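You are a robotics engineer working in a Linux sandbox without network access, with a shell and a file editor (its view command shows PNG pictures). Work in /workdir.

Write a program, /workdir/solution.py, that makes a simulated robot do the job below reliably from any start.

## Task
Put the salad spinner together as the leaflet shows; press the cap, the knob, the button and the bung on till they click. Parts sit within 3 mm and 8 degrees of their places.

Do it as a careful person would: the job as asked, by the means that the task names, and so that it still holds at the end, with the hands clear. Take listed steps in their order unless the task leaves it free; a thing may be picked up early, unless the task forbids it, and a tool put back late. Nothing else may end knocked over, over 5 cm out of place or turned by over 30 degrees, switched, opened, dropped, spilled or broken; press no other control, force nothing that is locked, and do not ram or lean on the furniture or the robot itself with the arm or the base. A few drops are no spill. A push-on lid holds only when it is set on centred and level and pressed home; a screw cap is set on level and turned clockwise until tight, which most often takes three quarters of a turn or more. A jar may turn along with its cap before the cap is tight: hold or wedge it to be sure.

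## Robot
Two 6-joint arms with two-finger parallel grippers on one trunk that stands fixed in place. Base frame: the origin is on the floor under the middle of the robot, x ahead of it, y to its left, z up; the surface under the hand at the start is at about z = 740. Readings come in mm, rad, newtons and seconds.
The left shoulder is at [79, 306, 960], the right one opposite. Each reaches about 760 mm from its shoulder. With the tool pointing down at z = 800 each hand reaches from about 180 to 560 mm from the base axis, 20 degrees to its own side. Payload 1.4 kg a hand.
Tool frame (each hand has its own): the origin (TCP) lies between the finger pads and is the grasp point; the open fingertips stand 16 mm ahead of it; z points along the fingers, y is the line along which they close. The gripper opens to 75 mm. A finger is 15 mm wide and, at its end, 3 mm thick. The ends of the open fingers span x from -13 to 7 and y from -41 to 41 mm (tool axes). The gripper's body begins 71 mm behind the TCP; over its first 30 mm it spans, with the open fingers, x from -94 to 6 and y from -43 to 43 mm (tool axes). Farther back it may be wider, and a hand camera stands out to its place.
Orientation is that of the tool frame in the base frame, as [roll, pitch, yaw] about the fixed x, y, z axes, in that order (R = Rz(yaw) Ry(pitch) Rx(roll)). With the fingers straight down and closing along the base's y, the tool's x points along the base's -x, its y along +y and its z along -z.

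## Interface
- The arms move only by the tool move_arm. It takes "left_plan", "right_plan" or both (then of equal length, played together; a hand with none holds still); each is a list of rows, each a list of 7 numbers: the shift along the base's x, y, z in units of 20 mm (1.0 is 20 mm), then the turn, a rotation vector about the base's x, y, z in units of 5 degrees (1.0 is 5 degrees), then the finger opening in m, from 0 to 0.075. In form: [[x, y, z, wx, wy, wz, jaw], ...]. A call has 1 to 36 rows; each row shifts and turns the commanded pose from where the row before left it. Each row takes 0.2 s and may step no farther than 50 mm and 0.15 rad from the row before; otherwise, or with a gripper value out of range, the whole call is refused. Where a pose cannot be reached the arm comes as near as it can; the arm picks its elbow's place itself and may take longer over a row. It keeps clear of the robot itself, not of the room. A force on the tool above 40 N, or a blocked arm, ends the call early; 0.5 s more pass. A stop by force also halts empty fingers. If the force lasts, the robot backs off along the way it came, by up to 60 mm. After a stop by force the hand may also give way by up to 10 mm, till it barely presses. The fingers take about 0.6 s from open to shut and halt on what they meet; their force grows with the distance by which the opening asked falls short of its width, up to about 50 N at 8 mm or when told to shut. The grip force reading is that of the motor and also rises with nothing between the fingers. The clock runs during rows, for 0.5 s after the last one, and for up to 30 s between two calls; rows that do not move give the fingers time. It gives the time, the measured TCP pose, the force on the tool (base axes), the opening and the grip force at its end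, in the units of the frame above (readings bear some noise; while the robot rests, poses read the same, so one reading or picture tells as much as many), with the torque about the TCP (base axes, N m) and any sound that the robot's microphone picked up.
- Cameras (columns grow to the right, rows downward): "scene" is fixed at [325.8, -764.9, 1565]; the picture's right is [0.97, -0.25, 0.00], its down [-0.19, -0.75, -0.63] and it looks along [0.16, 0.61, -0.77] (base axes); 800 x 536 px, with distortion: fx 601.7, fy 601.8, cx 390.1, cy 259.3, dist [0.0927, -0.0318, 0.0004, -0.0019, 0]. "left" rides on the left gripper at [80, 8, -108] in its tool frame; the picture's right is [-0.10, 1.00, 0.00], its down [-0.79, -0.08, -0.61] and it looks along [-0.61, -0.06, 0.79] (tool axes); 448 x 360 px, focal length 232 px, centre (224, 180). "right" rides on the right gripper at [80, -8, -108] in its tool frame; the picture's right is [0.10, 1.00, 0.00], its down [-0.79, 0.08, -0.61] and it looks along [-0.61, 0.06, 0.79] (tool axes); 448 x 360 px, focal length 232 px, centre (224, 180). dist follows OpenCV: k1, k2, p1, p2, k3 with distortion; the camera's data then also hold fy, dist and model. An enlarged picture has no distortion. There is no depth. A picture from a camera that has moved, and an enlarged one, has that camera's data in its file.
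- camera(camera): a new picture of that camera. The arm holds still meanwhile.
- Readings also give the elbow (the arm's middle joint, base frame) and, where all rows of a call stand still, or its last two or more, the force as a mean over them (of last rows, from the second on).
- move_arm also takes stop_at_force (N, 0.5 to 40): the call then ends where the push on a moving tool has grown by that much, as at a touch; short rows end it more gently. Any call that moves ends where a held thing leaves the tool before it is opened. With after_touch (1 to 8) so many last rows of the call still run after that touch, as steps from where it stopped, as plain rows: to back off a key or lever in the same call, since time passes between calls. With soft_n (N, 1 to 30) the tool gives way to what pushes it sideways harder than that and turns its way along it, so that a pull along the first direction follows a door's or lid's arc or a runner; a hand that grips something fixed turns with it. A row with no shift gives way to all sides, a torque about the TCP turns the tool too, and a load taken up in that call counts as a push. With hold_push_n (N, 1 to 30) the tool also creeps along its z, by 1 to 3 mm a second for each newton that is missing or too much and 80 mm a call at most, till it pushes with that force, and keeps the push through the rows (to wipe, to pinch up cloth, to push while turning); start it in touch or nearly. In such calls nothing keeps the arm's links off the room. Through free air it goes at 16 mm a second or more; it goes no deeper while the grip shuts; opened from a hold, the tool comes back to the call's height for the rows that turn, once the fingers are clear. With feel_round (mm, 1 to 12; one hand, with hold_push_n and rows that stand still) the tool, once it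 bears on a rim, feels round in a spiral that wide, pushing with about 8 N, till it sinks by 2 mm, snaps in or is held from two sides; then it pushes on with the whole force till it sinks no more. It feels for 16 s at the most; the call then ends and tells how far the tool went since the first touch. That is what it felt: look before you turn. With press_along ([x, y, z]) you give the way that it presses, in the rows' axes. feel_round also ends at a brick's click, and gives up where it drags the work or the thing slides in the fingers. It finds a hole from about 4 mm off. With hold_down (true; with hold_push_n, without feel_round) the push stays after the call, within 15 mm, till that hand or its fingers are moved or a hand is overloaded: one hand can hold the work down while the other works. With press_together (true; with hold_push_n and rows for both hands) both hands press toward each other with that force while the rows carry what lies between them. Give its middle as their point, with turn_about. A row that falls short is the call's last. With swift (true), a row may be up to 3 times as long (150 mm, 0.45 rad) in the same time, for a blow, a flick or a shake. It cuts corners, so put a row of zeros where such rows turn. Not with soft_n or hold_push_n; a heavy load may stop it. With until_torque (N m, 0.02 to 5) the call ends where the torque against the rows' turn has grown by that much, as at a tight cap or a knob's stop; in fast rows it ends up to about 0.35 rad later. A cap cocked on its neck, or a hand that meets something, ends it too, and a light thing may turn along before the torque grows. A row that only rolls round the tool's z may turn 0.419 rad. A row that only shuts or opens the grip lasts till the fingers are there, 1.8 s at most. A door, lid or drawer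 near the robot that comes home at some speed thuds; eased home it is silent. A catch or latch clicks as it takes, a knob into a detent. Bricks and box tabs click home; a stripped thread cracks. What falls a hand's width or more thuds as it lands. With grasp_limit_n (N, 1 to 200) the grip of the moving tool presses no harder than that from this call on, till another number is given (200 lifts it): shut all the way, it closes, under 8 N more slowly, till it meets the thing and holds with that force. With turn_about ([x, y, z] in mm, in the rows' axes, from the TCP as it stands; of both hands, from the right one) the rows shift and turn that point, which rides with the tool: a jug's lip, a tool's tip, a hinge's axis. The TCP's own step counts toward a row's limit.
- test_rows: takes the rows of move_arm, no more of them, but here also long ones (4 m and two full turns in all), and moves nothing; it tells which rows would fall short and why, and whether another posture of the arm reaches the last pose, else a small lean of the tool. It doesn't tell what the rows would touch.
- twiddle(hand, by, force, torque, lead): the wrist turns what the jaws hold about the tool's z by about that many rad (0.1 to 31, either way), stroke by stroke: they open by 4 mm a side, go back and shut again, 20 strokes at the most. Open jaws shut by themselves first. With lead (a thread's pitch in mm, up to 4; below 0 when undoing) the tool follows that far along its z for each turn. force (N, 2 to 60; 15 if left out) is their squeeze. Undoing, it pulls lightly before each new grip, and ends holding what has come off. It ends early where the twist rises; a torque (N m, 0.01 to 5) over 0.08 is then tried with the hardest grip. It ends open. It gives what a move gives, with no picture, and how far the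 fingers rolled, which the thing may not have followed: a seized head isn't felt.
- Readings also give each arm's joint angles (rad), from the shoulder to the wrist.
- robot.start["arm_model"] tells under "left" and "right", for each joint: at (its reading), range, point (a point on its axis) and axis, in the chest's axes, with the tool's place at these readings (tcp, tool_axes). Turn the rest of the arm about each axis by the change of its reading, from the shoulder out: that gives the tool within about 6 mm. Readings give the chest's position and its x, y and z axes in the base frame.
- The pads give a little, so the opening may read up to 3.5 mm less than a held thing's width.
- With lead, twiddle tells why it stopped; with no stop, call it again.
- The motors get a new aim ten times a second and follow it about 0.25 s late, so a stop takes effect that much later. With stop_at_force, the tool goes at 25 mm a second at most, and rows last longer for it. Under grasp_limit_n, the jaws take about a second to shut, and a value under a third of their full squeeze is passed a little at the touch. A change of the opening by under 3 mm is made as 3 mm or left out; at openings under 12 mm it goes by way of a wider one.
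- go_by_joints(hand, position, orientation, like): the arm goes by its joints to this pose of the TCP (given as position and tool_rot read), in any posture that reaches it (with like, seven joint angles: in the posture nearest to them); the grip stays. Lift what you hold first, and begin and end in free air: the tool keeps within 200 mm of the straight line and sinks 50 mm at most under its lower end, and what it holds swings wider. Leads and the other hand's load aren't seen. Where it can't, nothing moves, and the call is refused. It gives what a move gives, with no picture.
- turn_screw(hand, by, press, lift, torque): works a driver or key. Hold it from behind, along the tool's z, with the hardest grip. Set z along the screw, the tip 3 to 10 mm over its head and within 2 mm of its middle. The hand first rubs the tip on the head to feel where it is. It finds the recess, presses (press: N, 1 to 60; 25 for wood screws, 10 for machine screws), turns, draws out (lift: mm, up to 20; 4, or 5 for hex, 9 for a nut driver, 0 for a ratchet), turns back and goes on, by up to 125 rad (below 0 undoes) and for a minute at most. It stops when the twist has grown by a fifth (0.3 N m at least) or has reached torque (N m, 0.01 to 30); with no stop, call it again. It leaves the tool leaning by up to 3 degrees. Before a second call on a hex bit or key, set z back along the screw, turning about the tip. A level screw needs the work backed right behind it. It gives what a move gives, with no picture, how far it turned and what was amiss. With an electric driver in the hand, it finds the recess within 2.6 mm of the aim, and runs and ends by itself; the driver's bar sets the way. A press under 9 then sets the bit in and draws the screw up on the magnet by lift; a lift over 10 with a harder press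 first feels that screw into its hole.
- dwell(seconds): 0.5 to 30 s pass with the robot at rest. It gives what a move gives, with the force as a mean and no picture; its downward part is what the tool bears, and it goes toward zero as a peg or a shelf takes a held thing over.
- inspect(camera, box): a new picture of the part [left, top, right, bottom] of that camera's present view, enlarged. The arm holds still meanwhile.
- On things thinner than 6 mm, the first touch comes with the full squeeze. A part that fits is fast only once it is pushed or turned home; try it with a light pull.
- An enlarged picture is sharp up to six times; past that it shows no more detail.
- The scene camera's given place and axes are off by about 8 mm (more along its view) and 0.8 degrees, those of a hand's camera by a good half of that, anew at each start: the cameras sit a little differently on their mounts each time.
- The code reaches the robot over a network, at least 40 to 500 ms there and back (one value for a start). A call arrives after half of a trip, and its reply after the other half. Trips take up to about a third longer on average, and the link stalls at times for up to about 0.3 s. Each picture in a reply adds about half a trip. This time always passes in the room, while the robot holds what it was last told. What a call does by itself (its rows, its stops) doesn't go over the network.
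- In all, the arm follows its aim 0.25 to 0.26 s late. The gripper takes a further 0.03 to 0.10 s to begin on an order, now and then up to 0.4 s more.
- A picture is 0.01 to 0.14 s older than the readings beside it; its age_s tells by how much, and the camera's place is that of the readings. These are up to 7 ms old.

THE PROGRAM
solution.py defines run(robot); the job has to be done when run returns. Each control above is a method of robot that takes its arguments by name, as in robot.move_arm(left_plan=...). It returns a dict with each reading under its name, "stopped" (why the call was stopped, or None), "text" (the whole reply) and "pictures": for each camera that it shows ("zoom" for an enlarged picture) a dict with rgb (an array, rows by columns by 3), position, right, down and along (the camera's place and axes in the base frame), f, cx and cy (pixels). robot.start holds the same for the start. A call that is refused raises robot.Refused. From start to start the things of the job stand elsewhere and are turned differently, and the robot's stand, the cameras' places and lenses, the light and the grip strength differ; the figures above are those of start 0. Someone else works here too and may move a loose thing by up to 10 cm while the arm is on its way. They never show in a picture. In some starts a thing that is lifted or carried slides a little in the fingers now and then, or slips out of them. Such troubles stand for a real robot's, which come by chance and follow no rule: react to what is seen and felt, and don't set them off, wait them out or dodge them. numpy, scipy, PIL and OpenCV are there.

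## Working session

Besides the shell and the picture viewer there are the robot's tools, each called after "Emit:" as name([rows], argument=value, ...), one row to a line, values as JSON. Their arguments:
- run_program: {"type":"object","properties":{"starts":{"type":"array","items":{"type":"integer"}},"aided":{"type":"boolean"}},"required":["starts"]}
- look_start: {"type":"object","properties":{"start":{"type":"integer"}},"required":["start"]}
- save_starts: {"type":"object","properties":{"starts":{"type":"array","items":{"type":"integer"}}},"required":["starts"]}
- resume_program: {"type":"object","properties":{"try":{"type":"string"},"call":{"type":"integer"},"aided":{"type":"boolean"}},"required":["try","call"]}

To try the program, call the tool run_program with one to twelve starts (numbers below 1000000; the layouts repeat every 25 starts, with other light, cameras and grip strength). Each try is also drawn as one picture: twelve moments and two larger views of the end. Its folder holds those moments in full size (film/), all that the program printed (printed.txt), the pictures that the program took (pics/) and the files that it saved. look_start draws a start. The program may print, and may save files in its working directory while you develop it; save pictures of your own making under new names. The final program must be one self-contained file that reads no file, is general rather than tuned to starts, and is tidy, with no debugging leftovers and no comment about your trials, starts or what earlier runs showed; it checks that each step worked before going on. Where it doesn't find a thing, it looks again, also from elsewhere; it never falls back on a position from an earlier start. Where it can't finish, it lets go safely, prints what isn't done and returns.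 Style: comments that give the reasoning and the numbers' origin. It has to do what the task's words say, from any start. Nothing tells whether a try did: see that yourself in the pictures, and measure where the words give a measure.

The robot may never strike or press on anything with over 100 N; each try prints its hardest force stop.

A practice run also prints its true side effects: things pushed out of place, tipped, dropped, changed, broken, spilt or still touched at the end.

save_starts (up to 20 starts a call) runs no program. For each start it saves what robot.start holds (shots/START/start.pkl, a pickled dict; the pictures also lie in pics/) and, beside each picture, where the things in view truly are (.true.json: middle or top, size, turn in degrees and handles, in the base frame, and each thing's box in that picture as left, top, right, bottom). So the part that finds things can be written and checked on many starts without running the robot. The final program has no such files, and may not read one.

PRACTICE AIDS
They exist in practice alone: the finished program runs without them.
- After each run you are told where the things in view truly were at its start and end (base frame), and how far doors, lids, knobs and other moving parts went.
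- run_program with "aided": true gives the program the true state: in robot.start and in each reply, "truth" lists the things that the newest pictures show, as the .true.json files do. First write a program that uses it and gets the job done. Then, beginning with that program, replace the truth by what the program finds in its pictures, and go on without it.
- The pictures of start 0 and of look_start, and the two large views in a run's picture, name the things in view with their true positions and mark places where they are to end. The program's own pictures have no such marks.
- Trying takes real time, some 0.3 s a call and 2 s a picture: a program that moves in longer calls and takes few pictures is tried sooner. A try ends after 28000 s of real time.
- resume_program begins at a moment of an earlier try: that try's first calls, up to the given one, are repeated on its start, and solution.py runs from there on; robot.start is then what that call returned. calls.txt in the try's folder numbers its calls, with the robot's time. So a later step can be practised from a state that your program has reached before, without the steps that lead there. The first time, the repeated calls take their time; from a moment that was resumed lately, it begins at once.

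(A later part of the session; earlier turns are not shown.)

```bash
cd /workdir && cat src/50_planning.py
```

```text
# ======================================================================================
# Choosing grips, postures and paths
# ======================================================================================

TRUNK_X, TRUNK_TOP = 190.0, 975.0  # test_rows finds the robot's own trunk in the way short of these
SPINS = about(2, np.arange(0, 360, 10) * DEG)


def strain(arm, T):
    """The cost of the arm's posture at each tool pose; infinite out of reach."""
    q = arm.joints(T)
    room = np.minimum(q - JOINT_LOW, JOINT_HIGH - q).min(-1)
    cost = 0.06 / (np.maximum(room, 0) + 0.03) + 0.15 * q[..., 5] ** 2 + 0.5 * q[..., 4] ** 2
    return np.where(room > 0.04, cost, np.inf)


def body_points(arm):
    """Points all over a hand and along its forearm."""
    points = [(a + b) / 2 for piece in hand_pieces(round(arm.width))
              for a, b in itertools.combinations_with_replacement(piece.corners, 2)]
    _, _, elbow, wrist, *_ = links_at(arm.side, arm.q)
    # The robot keeps its arms farther apart than their shapes call for.
    star = np.r_[np.eye(3), -np.eye(3)]
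    hand = put(arm.pose, points)[:, None] + 22 * star[np.arange(len(points)) % 6, None]
    forearm = np.linspace(elbow[:3, 3], wrist[:3, 3], 8)[:, None] + 65 * star
    return np.r_[hand.reshape(-1, 3), forearm.reshape(-1, 3)]


class Obstacles:
    """What a hand has to keep clear of: clouds of points, the table with its boards, the trunk."""

    def __init__(self, clouds, boards=None):
        self.points, self.boards = np.vstack([np.zeros((0, 3)), *clouds]), boards

    def floor(self, points):
        z = np.full(len(points), TABLE_Z if self.boards else BOARD_Z)
        for board in self.boards:
            z[np.all(np.abs(put(board, points)[:, :2]) < BOARD_HALF + 2, axis=1)] = BOARD_Z
        return z

    def gaps(self, T, pieces):
        """Each piece's distance from the clouds, and from table and trunk, up to 40 mm."""
        points = (self.points - T[:3, 3]) @ T[:3, :3]
        points = points[np.abs(points - [0, 0, -90]).max(1) < 240]
        gaps = np.full((2, len(pieces)), 40.0)
        for i, piece in enumerate(pieces):
            offset = points - piece.middle
            near = points[np.einsum("ni,ni->n", offset, offset) < (piece.size + 25) ** 2]
            gaps[0, i] = piece.distance(near).min(initial=40)
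            if self.boards is not None:
                corners = put(T, piece.corners)
                below = corners[:, 2] - (self.floor(corners) if corners[:, 2].min() < BOARD_Z + 25 else BOARD_Z)
                trunk = np.maximum(corners[:, 0] - np.interp(corners[:, 2], [800, 880], [TRUNK_X - 30, TRUNK_X]),
                                   corners[:, 2] - TRUNK_TOP)
                gaps[1, i] = min(below.min() - piece.pad, trunk.min(), 40)
        return gaps

    def crowding(self, T, width, lifts=(0,)):
        """The cost of how near the hand comes to things at T and above it; infinite if it touches."""
        gaps = np.full((2, 8), 40.0)
        for lift in lifts:
            gaps = np.minimum(gaps, self.gaps(raised(T, lift), hand_pieces(round(width))))
            if gaps.min() < 0.5:
                return np.inf
        gaps[1, :4] += 5  # the fingertips are meant to come near the table
        blind = self.gaps(T, [SIGHT])[0, 0] < 0
        return 2 * np.exp(-gaps[:, :4] / 2.5).sum() + 2 * np.exp(-gaps[:, 4:] / 6).sum() + 1.5 * blind


class Grip:
    """A way to hold a part: the tool's poses in the part's frame, one for each spin about its axis."""

    def __init__(self, kind, hold, width, cost):
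        self.kind, self.holds, self.width, self.cost = kind, SPINS @ hold, width, cost

    def free(self):
        """At which spins the opened hand stays clear of the part itself."""
        own, pieces = Obstacles([SHAPES[self.kind].cloud]), hand_pieces(round(self.width + 2 * LEAST_GAP))
        holds = self.holds if self.kind in LEAFLET_YAW else self.holds[:1]
        return np.resize([own.gaps(hold, pieces).min() > 0.4 for hold in holds], len(SPINS))


LEAST_GAP = 4.5  # between each opened finger and the part
LEAFLET_YAW = {"lid": -90 * DEG, "wheel": -140 * DEG}  # as seen "from above"; both spin freely
# Where a part can be held: (width, least height of the fingertips, top of that stretch, cost),
# and for a pinch on a wall, that wall's radius and flare.
HOLDS = {
    "bowl": [(3, 80, 100, 0, 84.8, 10.8 * DEG)],
    "basket": [(18, 8, 20, 0), (2.2, 60, 78, 3, 73.2, 11.6 * DEG)],
    "plate": [(12, 42, 73, 0)],
    "lid": [(5, 12.5, 22, 0, 50.5, 0)],
    "sun": [(18, 11, 19, 0)],
    "planet": [(14, 11, 19, 0), (29, 2, 10, 0.7)],
    "wheel": [(24, 27, 37, 0)],
    "collar": [(22, 1.5, 9, 0)],
    "knob": [(23, 27, 42, 0)],
    "cap": [(24, 2, 12, 0)],
    "plunger": [(12, 13, 23, 0)],
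    "button": [(30, 8, 20, 0)],
    "bung": [(12.6, 11, 22, 0)],
}


def hand_across(lean, depth):
    """A tool that leans by this much against the z axis, its fingertips at height 0, and the
    axis through the middle of the fingers' lowest `depth` mm."""
    hand = leaning(0, lean) @ pose(-PAD)
    if abs(lean) > 75 * DEG:  # from the side, the pad's own point serves
        return raised(hand, 6)
    corners = put(hand, [(6, 0, -20), (6, 0, 16)] + [(x, 0, z) for z, x, _ in FINGER[:2]])
    outline = np.linspace(corners[:-1], corners[1:], 60).reshape(-1, 3)
    tip = outline[outline[:, 2] < outline[:, 2].min() + depth / 2]
    return pose(-np.array([(tip[:, 0].min() + tip[:, 0].max()) / 2, 0, tip[:, 2].min()])) @ hand


@functools.cache
def grips_for(kind):
    """The fingers close square to the part's axis and lean by any angle; a lying part can
    also be taken by its two ends."""
    shape, grips = SHAPES[kind], []
    small = shape.radius < 20
    leans = [*range(-60, 71, 5), *range(80, 131, 10), *range(-130, -60, 10)] if small else range(-30, 51, 5)
    for (width, low, top, cost, *wall), lean in itertools.product(HOLDS[kind], leans):
        hand = hand_across(lean * DEG, min(top - low, 11))
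        for radius, flare in (wall, np.negative(wall)) if wall else [(0, 0)]:
            grips.append(Grip(kind, pose((0, radius, low)) @ about(0, -flare) @ hand, width,
                              cost + 0.5 * min(lean / 45 - 0.3, 1.5, key=abs) ** 2))
        if small and abs(lean) >= 40 and top - low > 9.5:  # a shallower hold, for a part beside a board
            grips.append(Grip(kind, grips[-1].holds[0] @ pose(-2.5 * UP), width, grips[-1].cost + 2))
    if small:
        grips.append(Grip(kind, pose(shape.middle) @ about(0, np.pi / 2) @ pose(-PAD), shape.height, 2))
    return grips


class Station:
    """A pose at which a part is picked up or set down, and what each grip costs there.

    The hand has to be able to rise from it by `rise`, and may let go at any of `drops` above it."""

    def __init__(self, T, obstacles, rise=25, drops=(0,)):
        self.pose, self.obstacles, self.rise, self.drops = T, obstacles, rise, drops
        self.bound, self.cost = functools.cache(self.bound), functools.cache(self.cost)

    def bound(self, arm, grip):
        """The cost of the arm's posture alone, at each spin."""
        tools = self.pose @ grip.holds
        return strain(arm, np.array([tools, raised(tools, self.rise)])).max(0)

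    def cost(self, arm, grip):
        """The whole cost at each spin, and the drop that it takes."""
        costs, drops = np.full(len(SPINS), np.inf), np.zeros(len(SPINS))
        for i in np.flatnonzero(np.isfinite(self.bound(arm, grip))):
            for drop in self.drops:
                cost = self.bound(arm, grip)[i] + 0.12 * drop
                if cost < costs[i]:
                    cost += self.obstacles.crowding(self.pose @ grip.holds[i], grip.width + 2 * LEAST_GAP,
                                                    np.linspace(drop, max(self.rise, drop), 3))
                    if cost < costs[i]:
                        costs[i], drops[i] = cost, drop
        return costs, drops


class Carry:
    """The cheapest way for one hand to take a part from one station to another."""

    def __init__(self, arms, kind, source, target, limit=40.0, yaw=None):
        self.cost, self.arm, self.target = limit, None, target
        options = []
        for arm, grip in itertools.product(arms, grips_for(kind)):
            bound = grip.cost + source.bound(arm, grip).min()
            if bound < limit:
                options.append((bound + target.bound(arm, grip).min(), arm, grip))
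        # A part whose yaw shows is turned as the leaflet has it, where that costs little.
        turns = yaw_of(target.pose) + (np.arange(len(SPINS)) - np.arange(len(SPINS))[:, None]) * 10 * DEG
        askew = 0 if yaw is None else 1.5 * np.minimum(np.abs(wrap(turns - yaw)), 2)
        for bound, arm, grip in sorted(options, key=lambda option: option[0]):
            if bound >= self.cost:
                break
            if not grip.free.any():
                continue
            taking = np.where(grip.free, grip.cost + source.cost(arm, grip)[0], np.inf)
            if taking.min() + target.bound(arm, grip).min() < self.cost:
                setting, drops = target.cost(arm, grip)
                costs = taking[:, None] + setting + askew
                i, j = np.unravel_index(costs.argmin(), costs.shape)
                if costs[i, j] < self.cost:
                    self.cost, self.arm, self.grip, self.drop = costs[i, j], arm, grip, drops[j]
                    self.take, self.leave = grip.holds[i], grip.holds[j]

    def __bool__(self):
        return self.arm is not None


def free_spots(part, obstacles):
    """Level places on and between the boards where the part would stand clear of all else:
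    rows of (x, y, z, the room left around it)."""
    corners = np.vstack([put(inverse(board), np.array(BOARD.lines)[:, 0]) for board in obstacles.boards])
    shape, spots = part.shape, []
    foot = norm(shape.cloud[shape.cloud[:, 2] < 9, :2]).max() if shape.radius > 20 else shape.size
    ring = (foot + 4) * SPINS[::3, :3, 0]
    area = Convex([(x, y, z) for x, y, _ in corners for z in (0, 2000)])  # surely all table
    others = cKDTree(obstacles.points)
    for x, y in itertools.product(*(np.arange(low, high, 15) for low, high in zip(corners.min(0)[:2], corners.max(0)))):
        levels = obstacles.floor(ring + (x, y, 0))
        if np.ptp(levels) == 0 and area.distance(ring + (x, y, 1000)).max() < 0.2 * foot:
            room = others.query(shape.cloud[::9] + (x, y, levels[0]), distance_upper_bound=70)[0].min()
            spots.append((x, y, levels[0], min(room, 70)))
    return np.array([spot for spot in spots if spot[3] > 8]).reshape(-1, 4)


def rests_for(part, obstacles):
    """A few stations at which the part can be put by to change the grip or the hand."""
    spots, rests = free_spots(part, obstacles), []
    for wanted in (330, 0), (400, 0), (400, 200), (400, -200), (380, 380), (380, -380), (500, 100), (500, -100):
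        if not len(spots):
            break
        x, y, z, _ = spots[np.argmin(norm(spots[:, :2] - wanted) - 2.5 * spots[:, 3])]
        spots = spots[norm(spots[:, :2] - (x, y)) > 40]
        rests.append(pose((x, y, z)))
        if part.shape.radius < 20 and tilt_of(part.pose) > 55 * DEG:  # it may as well lie, along an arm's reach
            for side, head in itertools.product(ARM_BASE, (1, -1)):
                way = np.arctan2(y - ARM_BASE[side][1], x - ARM_BASE[side][0])
                rests.append(pose((x, y, z + part.shape.radius)) @ about(2, way) @ about(1, head * np.pi / 2)
                             @ pose(-part.shape.middle))
    return [Station(T, obstacles) for T in rests]


def plan_carry(arms, part, target, obstacles, yaw=None):
    """The first carry on the cheapest way to the target station: straight there, or by way of a rest."""
    source = Station(part.pose, obstacles)
    best = Carry(arms, part.kind, source, target, yaw=yaw)
    total, detour = best.cost, 6  # putting a part by is worth avoiding, but not at any price
    if total > detour + 5:
        for rest in rests_for(part, obstacles):
            first = Carry(arms, part.kind, source, rest, total - detour - 2)
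            second = first and Carry(arms, part.kind, rest, target, total - detour - first.cost, yaw)
            if second:
                best, total = first, first.cost + second.cost + detour
    if not best:
        raise Trouble(f"no grip takes the {part.name} to its place")
    best.total = total  # dev
    return best


def lifted(arm, T, height):
    """The posture with the tool so far above T, or as near to that as the arm gets."""
    return np.clip(arm.joints(raised(T, height), 0.4), JOINT_LOW + 0.04, JOINT_HIGH - 0.04)


def path_to(arm, goal, obstacles):
    """Joint postures from here to the true tool pose goal: up, across and down, as low as is safe."""
    pieces = hand_pieces(round(max(arm.width, arm.jaw)))
    if arm.load:
        pieces = pieces + [Convex(put(arm.load.local, arm.load.shape.cloud[::5]), 2)]
    options = []
    for height in (None, 830, 870, 910, 950, 990, 1040, 1100):
        stops = [arm.q, arm.joints(goal)]
        if height:
            if height < min(arm.pose[2, 3], goal[2, 3]):
                continue
            stops[1:1] = [lifted(arm, T, max(height - T[2, 3], 0)) for T in (arm.pose, goal)]
        path = np.vstack([np.linspace(a, b, int(np.abs(b - a).max() / 0.05) + 2)[1:]
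                          for a, b in itertools.pairwise(stops)])
        poses = np.array([arm.pose] + [arm.truly(q) for q in path])
        lengths = norm(np.diff(poses[:, :3, 3], axis=0))
        gaps = np.array([obstacles.gaps(T, pieces).min() for T in poses[1:]])
        if gaps.min() > min(0, gaps[-1] - 1, obstacles.gaps(arm.pose, pieces).min() - 1):
            options.append(((lengths + 2) @ (1 + 40 * np.exp(-gaps / 7)), path))
            if gaps.min() > 25:
                break
    if not options:
        raise Trouble(f"the {arm.side} hand has no free way there")
    return min(options, key=lambda option: option[0])[1]


def viewpoints(arm, points, obstacles, hidden_from, besides=()):
    """The best few tool poses from which the arm's camera sees these points, across the lines
    of sight `besides`; hidden_from(eye, points) tells which are covered."""
    middle, mount = points.mean(0), arm.camera.local[:3, 3]
    way = np.arctan2(*(middle - ARM_BASE[arm.side])[1::-1])
    # The lines of sight pass over or between the open fingers.
    heading, lean, up, aside, far = np.array(list(itertools.product(
        range(-75, 76, 25), range(0, 80, 13), (18, 33), (-20, 0, 20), (210, 280, 360, 460)))).T
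    tools = leaning(way + heading * DEG, lean * DEG)
    rays = (tools @ about(1, -up * DEG) @ about(0, aside * DEG))[:, :3, 2]
    eyes = middle - far[:, None] * rays
    tools[:, :3, 3] = eyes - tools[:, :3, :3] @ mount
    alike = np.max([np.abs(rays @ other) for other in besides] + [0 * far], axis=0)
    # Seen from 30 degrees above, both rims and walls show.
    bounds = strain(arm, tools) + far / 200 + 4 * alike ** 2 + 8 * (rays[:, 2] + 0.5) ** 2
    bounds[tools[:, 2, 3] < TABLE_Z + 70] = np.inf
    found = []
    for i in np.argsort(bounds)[:250]:
        if bounds[i] > (found[5][0] if len(found) > 5 else 12):
            break
        gap = obstacles.gaps(tools[i], hand_pieces(75)).min()
        if gap > 20:
            found = sorted(found + [(bounds[i] + (40 - gap) / 15 + 7 * hidden_from(eyes[i], points).mean(), i)])
    return [tools[i] for _, i in found[:6]]
```

```bash
cd /workdir && cat src/60_bench.py src/70_finding.py
```

```text
# ======================================================================================
# Moving and looking
# ======================================================================================


def rows_through(arm, poses):
    return [[*map(float, step_to(b, a) / spread(20, 5)), arm.jaw / 1000] for a, b in itertools.pairwise(poses)]


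def shortfall(reply):
    """By how many mm a row falls short at the worst; a turn counts as at the hand's length."""
    found = re.findall(r"short by ([\d.]+) mm and ([\d.]+) rad", reply["text"])
    return max([float(mm) + 100 * float(rad) for mm, rad in found], default=0.0)


class Bench:
    """The robot and all that is known of its workplace."""

    def __init__(self, robot):
        self.robot, self.belief = robot, Belief()
        self.arms = [Arm(self.belief, side, robot.start) for side in ARM_BASE]
        # The scene camera's stated place is off by about 8 mm and 0.8 degrees.
        self.scene = Camera(self.belief, "scene", robot.start["pictures"]["scene"], spread(10, 1))
        self.boards = [Thing(self.belief, "board") for _ in range(2)]
        self.parts = [Thing(self.belief, kind) for kind in SHAPES for _ in range(3 if kind == "planet" else 1)]

    def part(self, kind):
        return next(part for part in self.parts if part.kind == kind)

    def other(self, arm):
        return self.arms[1 - self.arms.index(arm)]

    def ask(self, control, **arguments):
        reply = getattr(self.robot, control)(**arguments)
        DEV.asked(self, control, arguments, reply)  # dev
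        for arm in self.arms:
            if arm.side + "_position" in reply:
                arm.take_reading(reply)
            elif arguments.get("camera") == arm.side:  # a picture's place tells how far the arm has crept
                picture, = reply["pictures"].values()
                arm.take_pose(stated_pose(picture) @ inverse(arm.camera.mount))
        return reply

    def obstacles(self, without=(), arms=()):
        clouds = [put(part.pose, part.shape.cloud) for part in self.parts if part.known and part not in without]
        return Obstacles(clouds + [body_points(arm) for arm in arms],
                         [inverse(board.pose) for board in self.boards if board.known])

    # ---------------------------------------------------------------------- moving

    def drive(self, arm, poses, pace=30, rest=0, **options):
        """Takes the tool from its present reading through these, by up to pace mm a row, and
        then stands still for rest rows. Gives the last reply."""
        poses = [arm.read, *poses]
        steps = np.array([step_to(b, a) for a, b in itertools.pairwise(poses)])
        marks = np.r_[0, np.cumsum(np.maximum(norm(steps[:, :3]) / pace, norm(steps[:, 3:]) / 0.13) + 1e-6)]
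        count = int(np.ceil(marks[-1]))
        times = np.linspace(0, marks[-1], count + 1)[1:]
        if count > 3:  # the first and the last row go at a third of the pace
            times = np.interp(np.arange(1, count + 3), [0, 1, count + 1, count + 2],
                              [0, 1 / 3, marks[-1] - 1 / 3, marks[-1]])
        legs = np.minimum(np.searchsorted(marks, times), len(steps)) - 1
        poses = [arm.read] + [nudged(poses[i], steps[i] * (t - marks[i]) / (marks[i + 1] - marks[i]))
                              for i, t in zip(legs, times)]
        rows = rows_through(arm, poses + poses[-1:] * rest)
        for first in range(0, len(rows), 36):
            reply = self.ask("move_arm", **{arm.side + "_plan": rows[first:first + 36]}, **options)
            if arm.load and (arm.width < 0.8 or "left the tool" in reply["text"]):
                part, arm.load = arm.load, None
                part.lose()
                raise Trouble(f"the {part.name} slipped out of the fingers")
            if reply["stopped"] and not options or shortfall(reply) > 6:
                raise Trouble(f"the {arm.side} arm was stopped: {reply['stopped'] or 'out of reach'}")
        return reply

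    def nudge(self, arm, step, pace=4, **options):
        return self.drive(arm, [nudged(arm.read, np.pad(step, (0, 6 - len(step))))], pace, **options)

    def travel(self, arm, goal, without=()):
        """Goes to a true tool pose, over whatever is in the way."""
        path = path_to(arm, goal, self.obstacles([arm.load, *without], [self.other(arm)]))
        poses = [tool_at(arm.side, q) for q in path]
        trial = rows_through(arm, [arm.read] + poses[::-(len(poses) // 12 + 1)][::-1])
        if shortfall(self.ask("test_rows", **{arm.side + "_plan": trial})) > 6:
            raise Trouble(f"the {arm.side} arm cannot go that way")
        self.drive(arm, poses, 28 if arm.load else 42, rest=1)

    def bring_camera(self, arm, thing, besides=()):
        """Takes an empty hand to where its camera sees the thing well; tells whether it could."""
        points = put(thing.pose, thing.shape.cloud[::7] * [1.05, 1.05, 1])
        arm.jaw = 75
        for spot in viewpoints(arm, points, self.obstacles(arms=[self.other(arm)]),
                               self.cover(arm.camera, thing), besides):
            with contextlib.suppress(Trouble):
                self.travel(arm, spot)
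                self.take_bearings(self.shoot(arm.camera), [thing])
                return True
        return False

    def glide(self, arm, goal, pace=12, within=0.0, tries=1):
        """Goes straight to a true tool pose nearby. Friction leaves the arm a mm or two off,
        so each further try adds what is still missing."""
        for _ in range(tries):
            step = step_to(goal, arm.pose)
            if norm(step[:3]) < within and norm(step[3:]) < 1.2 * DEG * within:
                break
            self.nudge(arm, step, pace)

    def lift(self, arm, height, pace=10):
        self.drive(arm, [tool_at(arm.side, lifted(arm, arm.pose, h)) for h in (height / 2, height)], pace)

    def set_jaw(self, arm, opening, **options):
        arm.jaw = float(np.clip(opening, 0, 75))
        self.drive(arm, [arm.read], rest=1, **options)

    def park(self, arm):
        """Swings the arm out to its side, where it hides nothing and is in nobody's way."""
        way = np.sign(ARM_BASE[arm.side][1]) * 58 * DEG
        goal = pose(ARM_BASE[arm.side]) @ about(2, way) @ pose((260, 0, 45)) @ leaning(0, 10 * DEG)
        if norm(step_to(goal, arm.pose)[:3]) > 50:
            self.travel(arm, goal)

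    # ---------------------------------------------------------------------- looking

    def shoot(self, camera, point=None, radius=None):
        """A picture; given a point, an enlarged one that holds this many mm around it."""
        if point is not None:
            x, y, z = put(inverse(camera.pose), point)
            k1, k2 = camera.distortion[:2]
            ray = np.array([x, y]) / max(z, 20)
            middle = camera.centre + camera.f * ray * (1 + k1 * ray @ ray + k2 * (ray @ ray) ** 2)
            # Enlarged pictures gain nothing past six times.
            share = max(2 * radius * camera.f / max(z, 20) * np.sqrt(1 + ray @ ray) / camera.extent[1], 1 / 6)
            if share < 0.85:
                half = camera.extent * share / 2
                middle = np.clip(middle, half, camera.extent - half)
                window = [int(round(v)) for v in (*(middle - half), *(middle + half))]
                return View(camera, self.ask("inspect", camera=camera.name, box=window)["pictures"]["zoom"])
        return View(camera, self.ask("camera", camera=camera.name)["pictures"][camera.name])

    def cover(self, camera, thing=None):
        """Gives hidden(eye, points): which points the hands and the other parts hide from an eye."""
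        covers = [(part.pose, part.shape, {}) for part in self.parts if part.known and part is not thing]
        for arm in self.arms:
            own = camera is arm.camera
            covers += [(arm.pose, piece, {"margin": 1 if own else 2})
                       for piece in hand_pieces(round(arm.width))[:5 if own else None]]
            if not own:
                covers += [(T, ARM_LINK, {"margin": 5}) for T in links_at(arm.side, arm.q)[1:3]]
        covers = [(inverse(T), put(T, shape.middle), shape, more) for T, shape, more in covers]

        def hidden(eye, points):
            hit, rays, far = np.zeros(len(points), bool), unit(points - eye), norm(points - eye)
            for back, middle, shape, more in covers:
                along = np.clip(rays @ (middle - eye), 0, far)
                near = ~hit & (norm(eye + rays * along[:, None] - middle) < shape.size + 5)
                if near.any():
                    hit[near] = shape.blocks(put(back, points[near]), put(back, eye), **more)
            return hit
        return hidden

    def fit(self, view, thing):
        M, J = self.belief.between(view.camera, thing)
        eye, hidden = view.camera.pose, self.cover(view.camera, thing)
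        fit = Fit(view, thing.shape, M, J @ self.belief.cov @ J.T, lambda points: hidden(eye[:3, 3], put(eye, points)))
        fit.J = J
        return fit

    def measure(self, view, thing):
        """Learns from where the thing is in this view; tells whether it was seen there."""
        fit = self.fit(view, thing)
        if fit.count >= 30 and (fit.match < 0.7 or fit.surprise > 10):
            # Perhaps it has been nudged: that is believed if it explains the picture better.
            before = self.belief.cov.copy()
            thing.loosen()
            if view.camera.parent:
                view.camera.parent.loosen()
            again = self.fit(view, thing)
            if again.good and again.match - fit.match > 0.07 - 0.004 * fit.surprise:
                fit = again
                fit.loose = True  # dev
            else:
                self.belief.cov = before
        DEV.fitted(self, view, thing, fit)  # dev
        if fit.good:
            self.belief.learn(fit.J, fit.info, fit.pull)
        return fit.good

    def look_at(self, camera, things, point, radius):
        """Measures these things in one enlarged picture; gives those that were seen."""
        view = self.shoot(camera, point, radius)
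        return [thing for thing in things if self.measure(view, thing)]

    def take_bearings(self, view, without=()):
        """Measures the large parts in a view, which fixes where its camera truly is."""
        large = [part for part in self.parts if part.known and part.shape.radius > 40 and part not in without
                 and view.shows(put(inverse(view.camera.pose), part.middle), -40)]
        large.sort(key=lambda part: -unit(put(inverse(view.camera.pose), part.middle))[2])
        return sum(self.measure(view, part) for part in large)

    def check_fingers(self, arm):
        """Measures where the camera sits on the hand, by the open fingers in its picture."""
        good = 0
        for view in self.shoot(arm.camera, put(arm.pose, (-12, 0, 0)), 48), self.shoot(arm.camera):
            M, J = self.belief.between(arm.camera, arm)
            fit = Fit(view, finger_edges(arm.width), M, J @ self.belief.cov @ J.T,
                      lambda points: np.zeros(len(points), bool))
            DEV.fitted(self, view, None, fit)  # dev
            if fit.good:
                self.belief.learn(J, fit.info, fit.pull)
                good += 1
        return good

# ======================================================================================
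# Finding the boards and the parts: colour gives a clue, outline and edges give the pose
# ======================================================================================

COLOURS = {"bowl": "white", "lid": "white", "plate": "white", "basket": "green", "wheel": "green",
           "knob": "red", "button": "blue", "planet": "orange", "sun": "yellow", "bung": "yellow",
           "cap": "white", "collar": "grey", "plunger": "black"}
DULL = "white", "grey", "black"  # the hands and the other parts show these too
CELL = 2.0  # mm to a cell of the table's map
MAP = np.moveaxis(np.mgrid[200:800:CELL, -800:800:CELL, 0:1][..., 0], 0, -1)  # all that is in reach
SURE = 1.25  # of outline and edges together, each at most 1; other things score well below this


def ramp(x, low, high):
    return np.clip((x - low) / (high - low), 0, 1)


@functools.lru_cache(3)
def colours_in(view):
    """For each colour, how far each pixel has it. Tints are logarithms of ratios, which shade
    changes little, and are taken against the wood, which cancels the camera's cast."""
    red, green, blue = np.log(cv2.GaussianBlur(view.rgb.astype(np.float32), (0, 0), 0.7) + 10).transpose(2, 0, 1)
    tints = np.dstack([red - green, green - blue, green])
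    wood = np.all(np.abs(tints - (0.22, 0.46, 5)) < (0.14, 0.16, 1), axis=2)
    wood = np.median(tints[wood], axis=0) if wood.mean() > 0.05 else (0.22, 0.44, np.median(green))
    redder, yellower, lighter = (tints - np.float32(wood)).transpose(2, 0, 1)
    neutral = 1 - ramp(np.abs(redder - 0.55 * yellower), 0.12, 0.25)
    crimson = ramp(0.45 * redder - yellower, 0.17, 0.32)
    return {
        "green": ramp(-redder, 0.15, 0.35) * ramp(yellower, -0.25, -0.1),
        "yellow": ramp(yellower - 2 * redder, 0.12, 0.35) * ramp(redder, -0.15, -0.05),
        "orange": ramp(redder - 0.5 * np.clip(yellower, 0, 0.35), 0.08, 0.18) * (1 - crimson),
        "red": ramp(redder, 0.2, 0.4) * crimson,
        "blue": ramp(-yellower, 0.42, 0.6),
        "white": ramp(-yellower, 0.05, 0.18) * ramp(yellower, -0.55, -0.42) * ramp(lighter, -0.9, -0.5) * neutral,
        "grey": ramp(-yellower - 0.12 * lighter, 0.08, 0.2) * ramp(yellower, -0.55, -0.42) * neutral,
        "black": ramp(-lighter - 2 * yellower, 1.0, 1.5) * ramp(yellower, -0.55, -0.42),
        "wood": ramp(yellower, -0.2, -0.12) * ramp(-yellower, -0.4, -0.25) * neutral,
        "board": lighter - 2 * redder,  # the boards are paler than the table
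    }


def paint(canvas, pixels):
    cv2.fillConvexPoly(canvas, cv2.convexHull(np.int32(pixels * 16)), 1, cv2.LINE_8, 4)


def unexplained(bench, view, colour):
    """Which pixels are not accounted for by known things that may show this colour."""
    things = [(part.pose, part.shape.hulls) for part in bench.parts
              if part.known and (colour in DULL or COLOURS[part.kind] == colour)]
    if colour in DULL:
        for arm in bench.arms:
            own = view.camera is arm.camera
            things.append((arm.pose, [piece.corners for piece in hand_pieces(round(arm.width))[:5 if own else None]]))
            things += [(T, [ARM_LINK.corners]) for T in links_at(arm.side, arm.q)[1:3] if not own]
    covered, back = np.zeros(view.rgb.shape[:2], np.uint8), inverse(view.camera.pose)
    for T, hulls in things:
        for hull in hulls:
            points = put(back @ T, hull)
            if points[:, 2].min() > 5:
                u = view.pixels(points)
                paint(covered, (u[:, None] + 2.5 * view.f / points[:, 2:, None] * SPINS[::6, :2, 0]).reshape(-1, 2))
    return np.float32(1 - covered)


def mapped(view, image, height):
    """The image laid out on the table's map, as if all in it were at this height."""
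    back = inverse(view.camera.pose)
    K = np.array([[view.f, 0, view.centre[0]], [0, view.f, view.centre[1]], [0, 0, 1]])
    H = np.c_[CELL * back[:3, 1], CELL * back[:3, 0], put(back, MAP[0, 0] + UP * height)]
    ahead = put(back, MAP + UP * height)[..., 2] > 20
    return cv2.warpPerspective(image, K @ H, MAP.shape[1::-1], flags=cv2.INTER_LINEAR | cv2.WARP_INVERSE_MAP) * ahead


def clues(bench, view, kind):
    """The points where a patch of the part's colour and size stands out, the likeliest first."""
    shape, colour = SHAPES[kind], COLOURS[kind]
    height, cells = BOARD_Z + shape.height / 2, shape.size / CELL
    free = unexplained(bench, view, colour)
    patch, wood, valid = (mapped(view, image * free, height)
                          for image in (colours_in(view)[colour], colours_in(view)["wood"], 1))
    inner, outer, woody, around = (cv2.GaussianBlur(image, (0, 0), share * cells) for image, share in
                                   ((patch, 0.45), (patch, 1.2), (wood, 1.2), (valid, 1.2)))
    # The leaflet's drawings and the cloths have the colours too, but no wood around them.
    score = (inner - outer / (around + 0.1)) * ramp(woody / (around + 0.01), 0.25, 0.55)
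    peaks = (score > 0.13) & (score == cv2.dilate(score, np.ones((int(2 * cells) | 1,) * 2, np.uint8)))
    return (MAP[peaks] + UP * height)[np.argsort(-score[peaks])]


def attitudes(kind):
    """The ways a part may be turned: a large one stands upright, a small one may lie any way."""
    if SHAPES[kind].radius > 20:
        return SPINS[:None if kind in LEAFLET_YAW else 1, :3, :3]
    n = np.arange(150) + 0.5  # evenly over the sphere, some 16 degrees apart
    z, turn = 1 - n / 75, n * np.pi * (3 - np.sqrt(5))
    axes = np.c_[np.sqrt(1 - z * z) * np.cos(turn), np.sqrt(1 - z * z) * np.sin(turn), z]
    return np.array([towards(axis) for axis in [UP, *axes[axes[:, 2] > (-0.1 if kind in REVERSIBLE else -2)]]])


class Sighting:
    """The likeliest pose of a part of this kind near a clue, and its score."""

    def __init__(self, bench, view, kind, point):
        self.view, self.kind, self.shape, self.score, self.pose = view, kind, SHAPES[kind], 0.0, None
        self.eye, self.back = view.camera.pose, inverse(view.camera.pose)
        centre = put(self.back, point)
        if not view.shows(centre):
            return
        # The outlines are compared on a small canvas, with 20 pixels to the part's size.
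        self.scale, self.origin = 20 / self.shape.size * centre[2] / view.f, view.pixels(centre)
        free, colour = unexplained(bench, view, COLOURS[kind]), colours_in(view)[COLOURS[kind]]
        warp = np.c_[np.eye(2) * self.scale, 56 - self.origin * self.scale]
        self.free, self.colour = (cv2.warpAffine(cv2.GaussianBlur(image, (0, 0), 0.4 / self.scale), warp, (113, 113))
                                  for image in (free, free * colour))
        floor, hidden = bench.obstacles(bench.parts).floor, bench.cover(view.camera)
        guesses = []
        for R in attitudes(kind):
            T = self.resting(R, self.origin, floor)
            overlap, shift = self.overlap(T, 20)
            guesses.append((overlap, len(guesses), self.resting(R, self.origin + shift / self.scale, floor)))
        if self.shape.radius > 20:
            tried = [T for _, _, T in guesses]
            if kind in LEAFLET_YAW:  # only the edges tell the yaw
                T = Fit(view, self.shape, self.back @ tried[0], self.doubt(3), lambda points: np.zeros(len(points), bool))
                tried = sorted((self.eye @ T.pose @ spin for spin in SPINS), key=self.edge_strength)[-3:]
        else:
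            tried = [guesses[0][2]]
            for overlap, _, T in sorted(guesses, reverse=True):
                if overlap > max(0.4, max(guesses)[0] - 0.2) and len(tried) < 8 and all(
                        T[:3, 2] @ other[:3, 2] < np.cos(24 * DEG) for other in tried[1:]):
                    tried.append(T)
        if max(guesses)[0] < 0.4:
            return
        for T in tried:
            level = tilt_of(T) < 2 * DEG and self.shape.radius < 20
            fit = Fit(view, self.shape, self.back @ T, self.doubt(0.7 if level else 10 if self.shape.radius < 20 else 3),
                      lambda points: hidden(self.eye[:3, 3], put(self.eye, points)), starts=1)
            T = self.eye @ fit.pose
            # Most parts stand upright, so that reading wins a near tie.
            score = fit.match * (fit.count >= 14) + self.overlap(T, 1)[0] + 0.05 * level + 0.03 * T[2, 2]
            DEV.hyp(kind, T, fit, score)  # dev
            if score > self.score:
                self.score, self.pose = score, T

    def doubt(self, tilt):
        """The covariance of a guess, in the camera's axes."""
        return (A := both(self.back[:3, :3]) @ lever(-self.shape.middle)) @ np.diag(
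            spread((0.2 * self.shape.size,) * 2 + (5,), (tilt, tilt, max(tilt, 5))) ** 2) @ A.T

    def resting(self, R, pixel, floor):
        """The pose in this attitude whose middle lies behind the pixel, resting on the table or a board."""
        ray = self.eye[:3, :3] @ np.r_[(pixel - self.view.centre) / self.view.f, 1]
        low, z = ((self.shape.cloud - self.shape.middle) @ R[2]).min(), BOARD_Z
        for _ in range(2):
            middle = self.eye[:3, 3] + ray * (z - low - self.eye[2, 3]) / ray[2]
            z = TABLE_Z if self.kind == "bowl" else floor(middle[None])[0]
        return pose(middle - R @ self.shape.middle, R)

    def overlap(self, T, slack):
        """How well the outline at T covers the colour and no more, at its best shift."""
        inside = np.zeros((113 - 2 * slack,) * 2, np.uint8)
        for hull in self.shape.hulls:
            paint(inside, (self.view.pixels(put(self.back @ T, hull)) - self.origin) * self.scale + 56 - slack)
        rim = cv2.dilate(inside, cv2.getStructuringElement(cv2.MORPH_ELLIPSE, (13, 13))) - inside
        covered, seen, spilt = (cv2.matchTemplate(image, np.float32(mask), cv2.TM_CCORR) for image, mask in
                                ((self.colour, inside), (self.free, inside), (self.colour, rim)))
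        share = covered / (np.maximum(seen, 0.7 * inside.sum()) + spilt + 1)
        _, best, _, at = cv2.minMaxLoc(share)
        return best, np.array(at) - slack

    def edge_strength(self, T):
        points = put(self.back @ T, self.shape.edges(inverse(T)[:3] @ self.eye[:, 3], 3)[0])
        u = np.int32(self.view.pixels(points[self.view.shows(points)]) + 0.5)
        return self.view.contrast[u[:, 1], u[:, 0]].sum() / len(points)


def settle(bench, part):
    """Learns from the part's lying on the table or a board: how high it is, and if it stands level."""
    T, J = part.frame()
    points = put(T, part.shape.cloud)
    foot = points[points[:, 2] < points[:, 2].min() + 4]
    floors = bench.obstacles(bench.parts).floor((foot[::3, None] + 3 * SPINS[::9, :3, 0]).reshape(-1, 3))
    if part.kind == "bowl":
        floors[:] = TABLE_Z
    flat = np.ptp(floors) == 0
    # A large part that overhangs a board's edge a little is still level.
    level = tilt_of(T) < 10 * DEG and flat or part.shape.radius > 20 and tilt_of(T) < 3.5 * DEG and floors.mean() > 745
    miss = np.r_[0, 0, floors.max() - T[2, 3], np.cross(T[:3, 2], UP)]
    info = np.array([0, 0, 1 / 0.3 ** 2, 1 / (0.15 * DEG) ** 2, 1 / (0.15 * DEG) ** 2, 0])
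    if not level:
        J = lever(points[points[:, 2].argmin()] - T[:3, 3]) @ J
        miss[2], info[2:] = floors.mean() - points[:, 2].min(), (1 if flat else 1 / 4 ** 2, 0, 0, 0)
    bench.belief.learn(J, np.diag(info), info * miss)


def spot(bench, view, parts):
    """Looks for these parts in a view, and takes an enlarged picture of each clue."""
    for kind in COLOURS:
        if not any(part.kind == kind and not part.known for part in parts):
            continue
        for point in clues(bench, view, kind)[:6]:
            small = SHAPES[kind].radius < 20
            # Parts of one colour are told apart by their shapes.
            rivals = {part.kind: part for part in parts if not part.known and (part.shape.radius < 20) == small
                      and (COLOURS[part.kind] == COLOURS[kind] or {COLOURS[part.kind], COLOURS[kind]} <= set(DULL))}
            if kind not in rivals:
                break
            close = bench.shoot(view.camera, point, SHAPES[kind].size + 25)
            best = max((Sighting(bench, close, rival, point) for rival in rivals), key=lambda sighting: sighting.score)
            DEV.sighted(bench, close, kind, point, best)  # dev
            if best.score > SURE:
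                part = rivals[best.kind]
                part.reset(best.pose, spread(15, 6))
                part.known = bench.measure(close, part)
                if part.known and (part.kind == "bowl" or bench.boards[0].known):
                    settle(bench, part)


def find_boards(bench, view):
    """One board lies to either side of the bowl; each is paler than the table along its four edges."""
    free = unexplained(bench, view, "white") * colours_in(view)["wood"]
    shade = cv2.GaussianBlur(mapped(view, colours_in(view)["board"], BOARD_Z), (0, 0), 1.2)
    valid = cv2.erode(mapped(view, free, BOARD_Z), np.ones((3, 3)))
    slopes = [np.tanh(cv2.Sobel(shade, -1, i, 1 - i) / 0.25) * valid for i in (0, 1)]
    offsets = MAP - bench.part("bowl").pose[:3, 3]
    for board, side in zip(bench.boards, (1, -1)):
        options = []
        for turn in about(2, np.arange(-8, 9, 1.5) * DEG):
            shape = np.zeros((241, 241), np.uint8)
            paint(shape, put(turn, np.array(BOARD.lines)[:, 0])[:, 1::-1] / CELL + 120)
            score = sum(cv2.filter2D(slope, -1, cv2.Sobel(np.float32(shape), -1, i, 1 - i) / 8, borderType=0)
                        for i, slope in enumerate(slopes))
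            score[(side * offsets[..., 1] < BOARD_HALF[1]) | (norm(offsets[..., :2]) > 480)] = 0
            options.append((score.max(), len(options), pose(MAP.reshape(-1, 3)[score.argmax()] + UP * BOARD_Z) @ turn))
        DEV.note("board", max(options)[0] * CELL / (4 * BOARD_HALF.sum()), max(options)[2][:3, 3])  # dev
        board.reset(max(options)[2], spread((4, 4, 0.1), (0.05, 0.05, 1)))
        board.known = True
        bench.measure(view, board)
```

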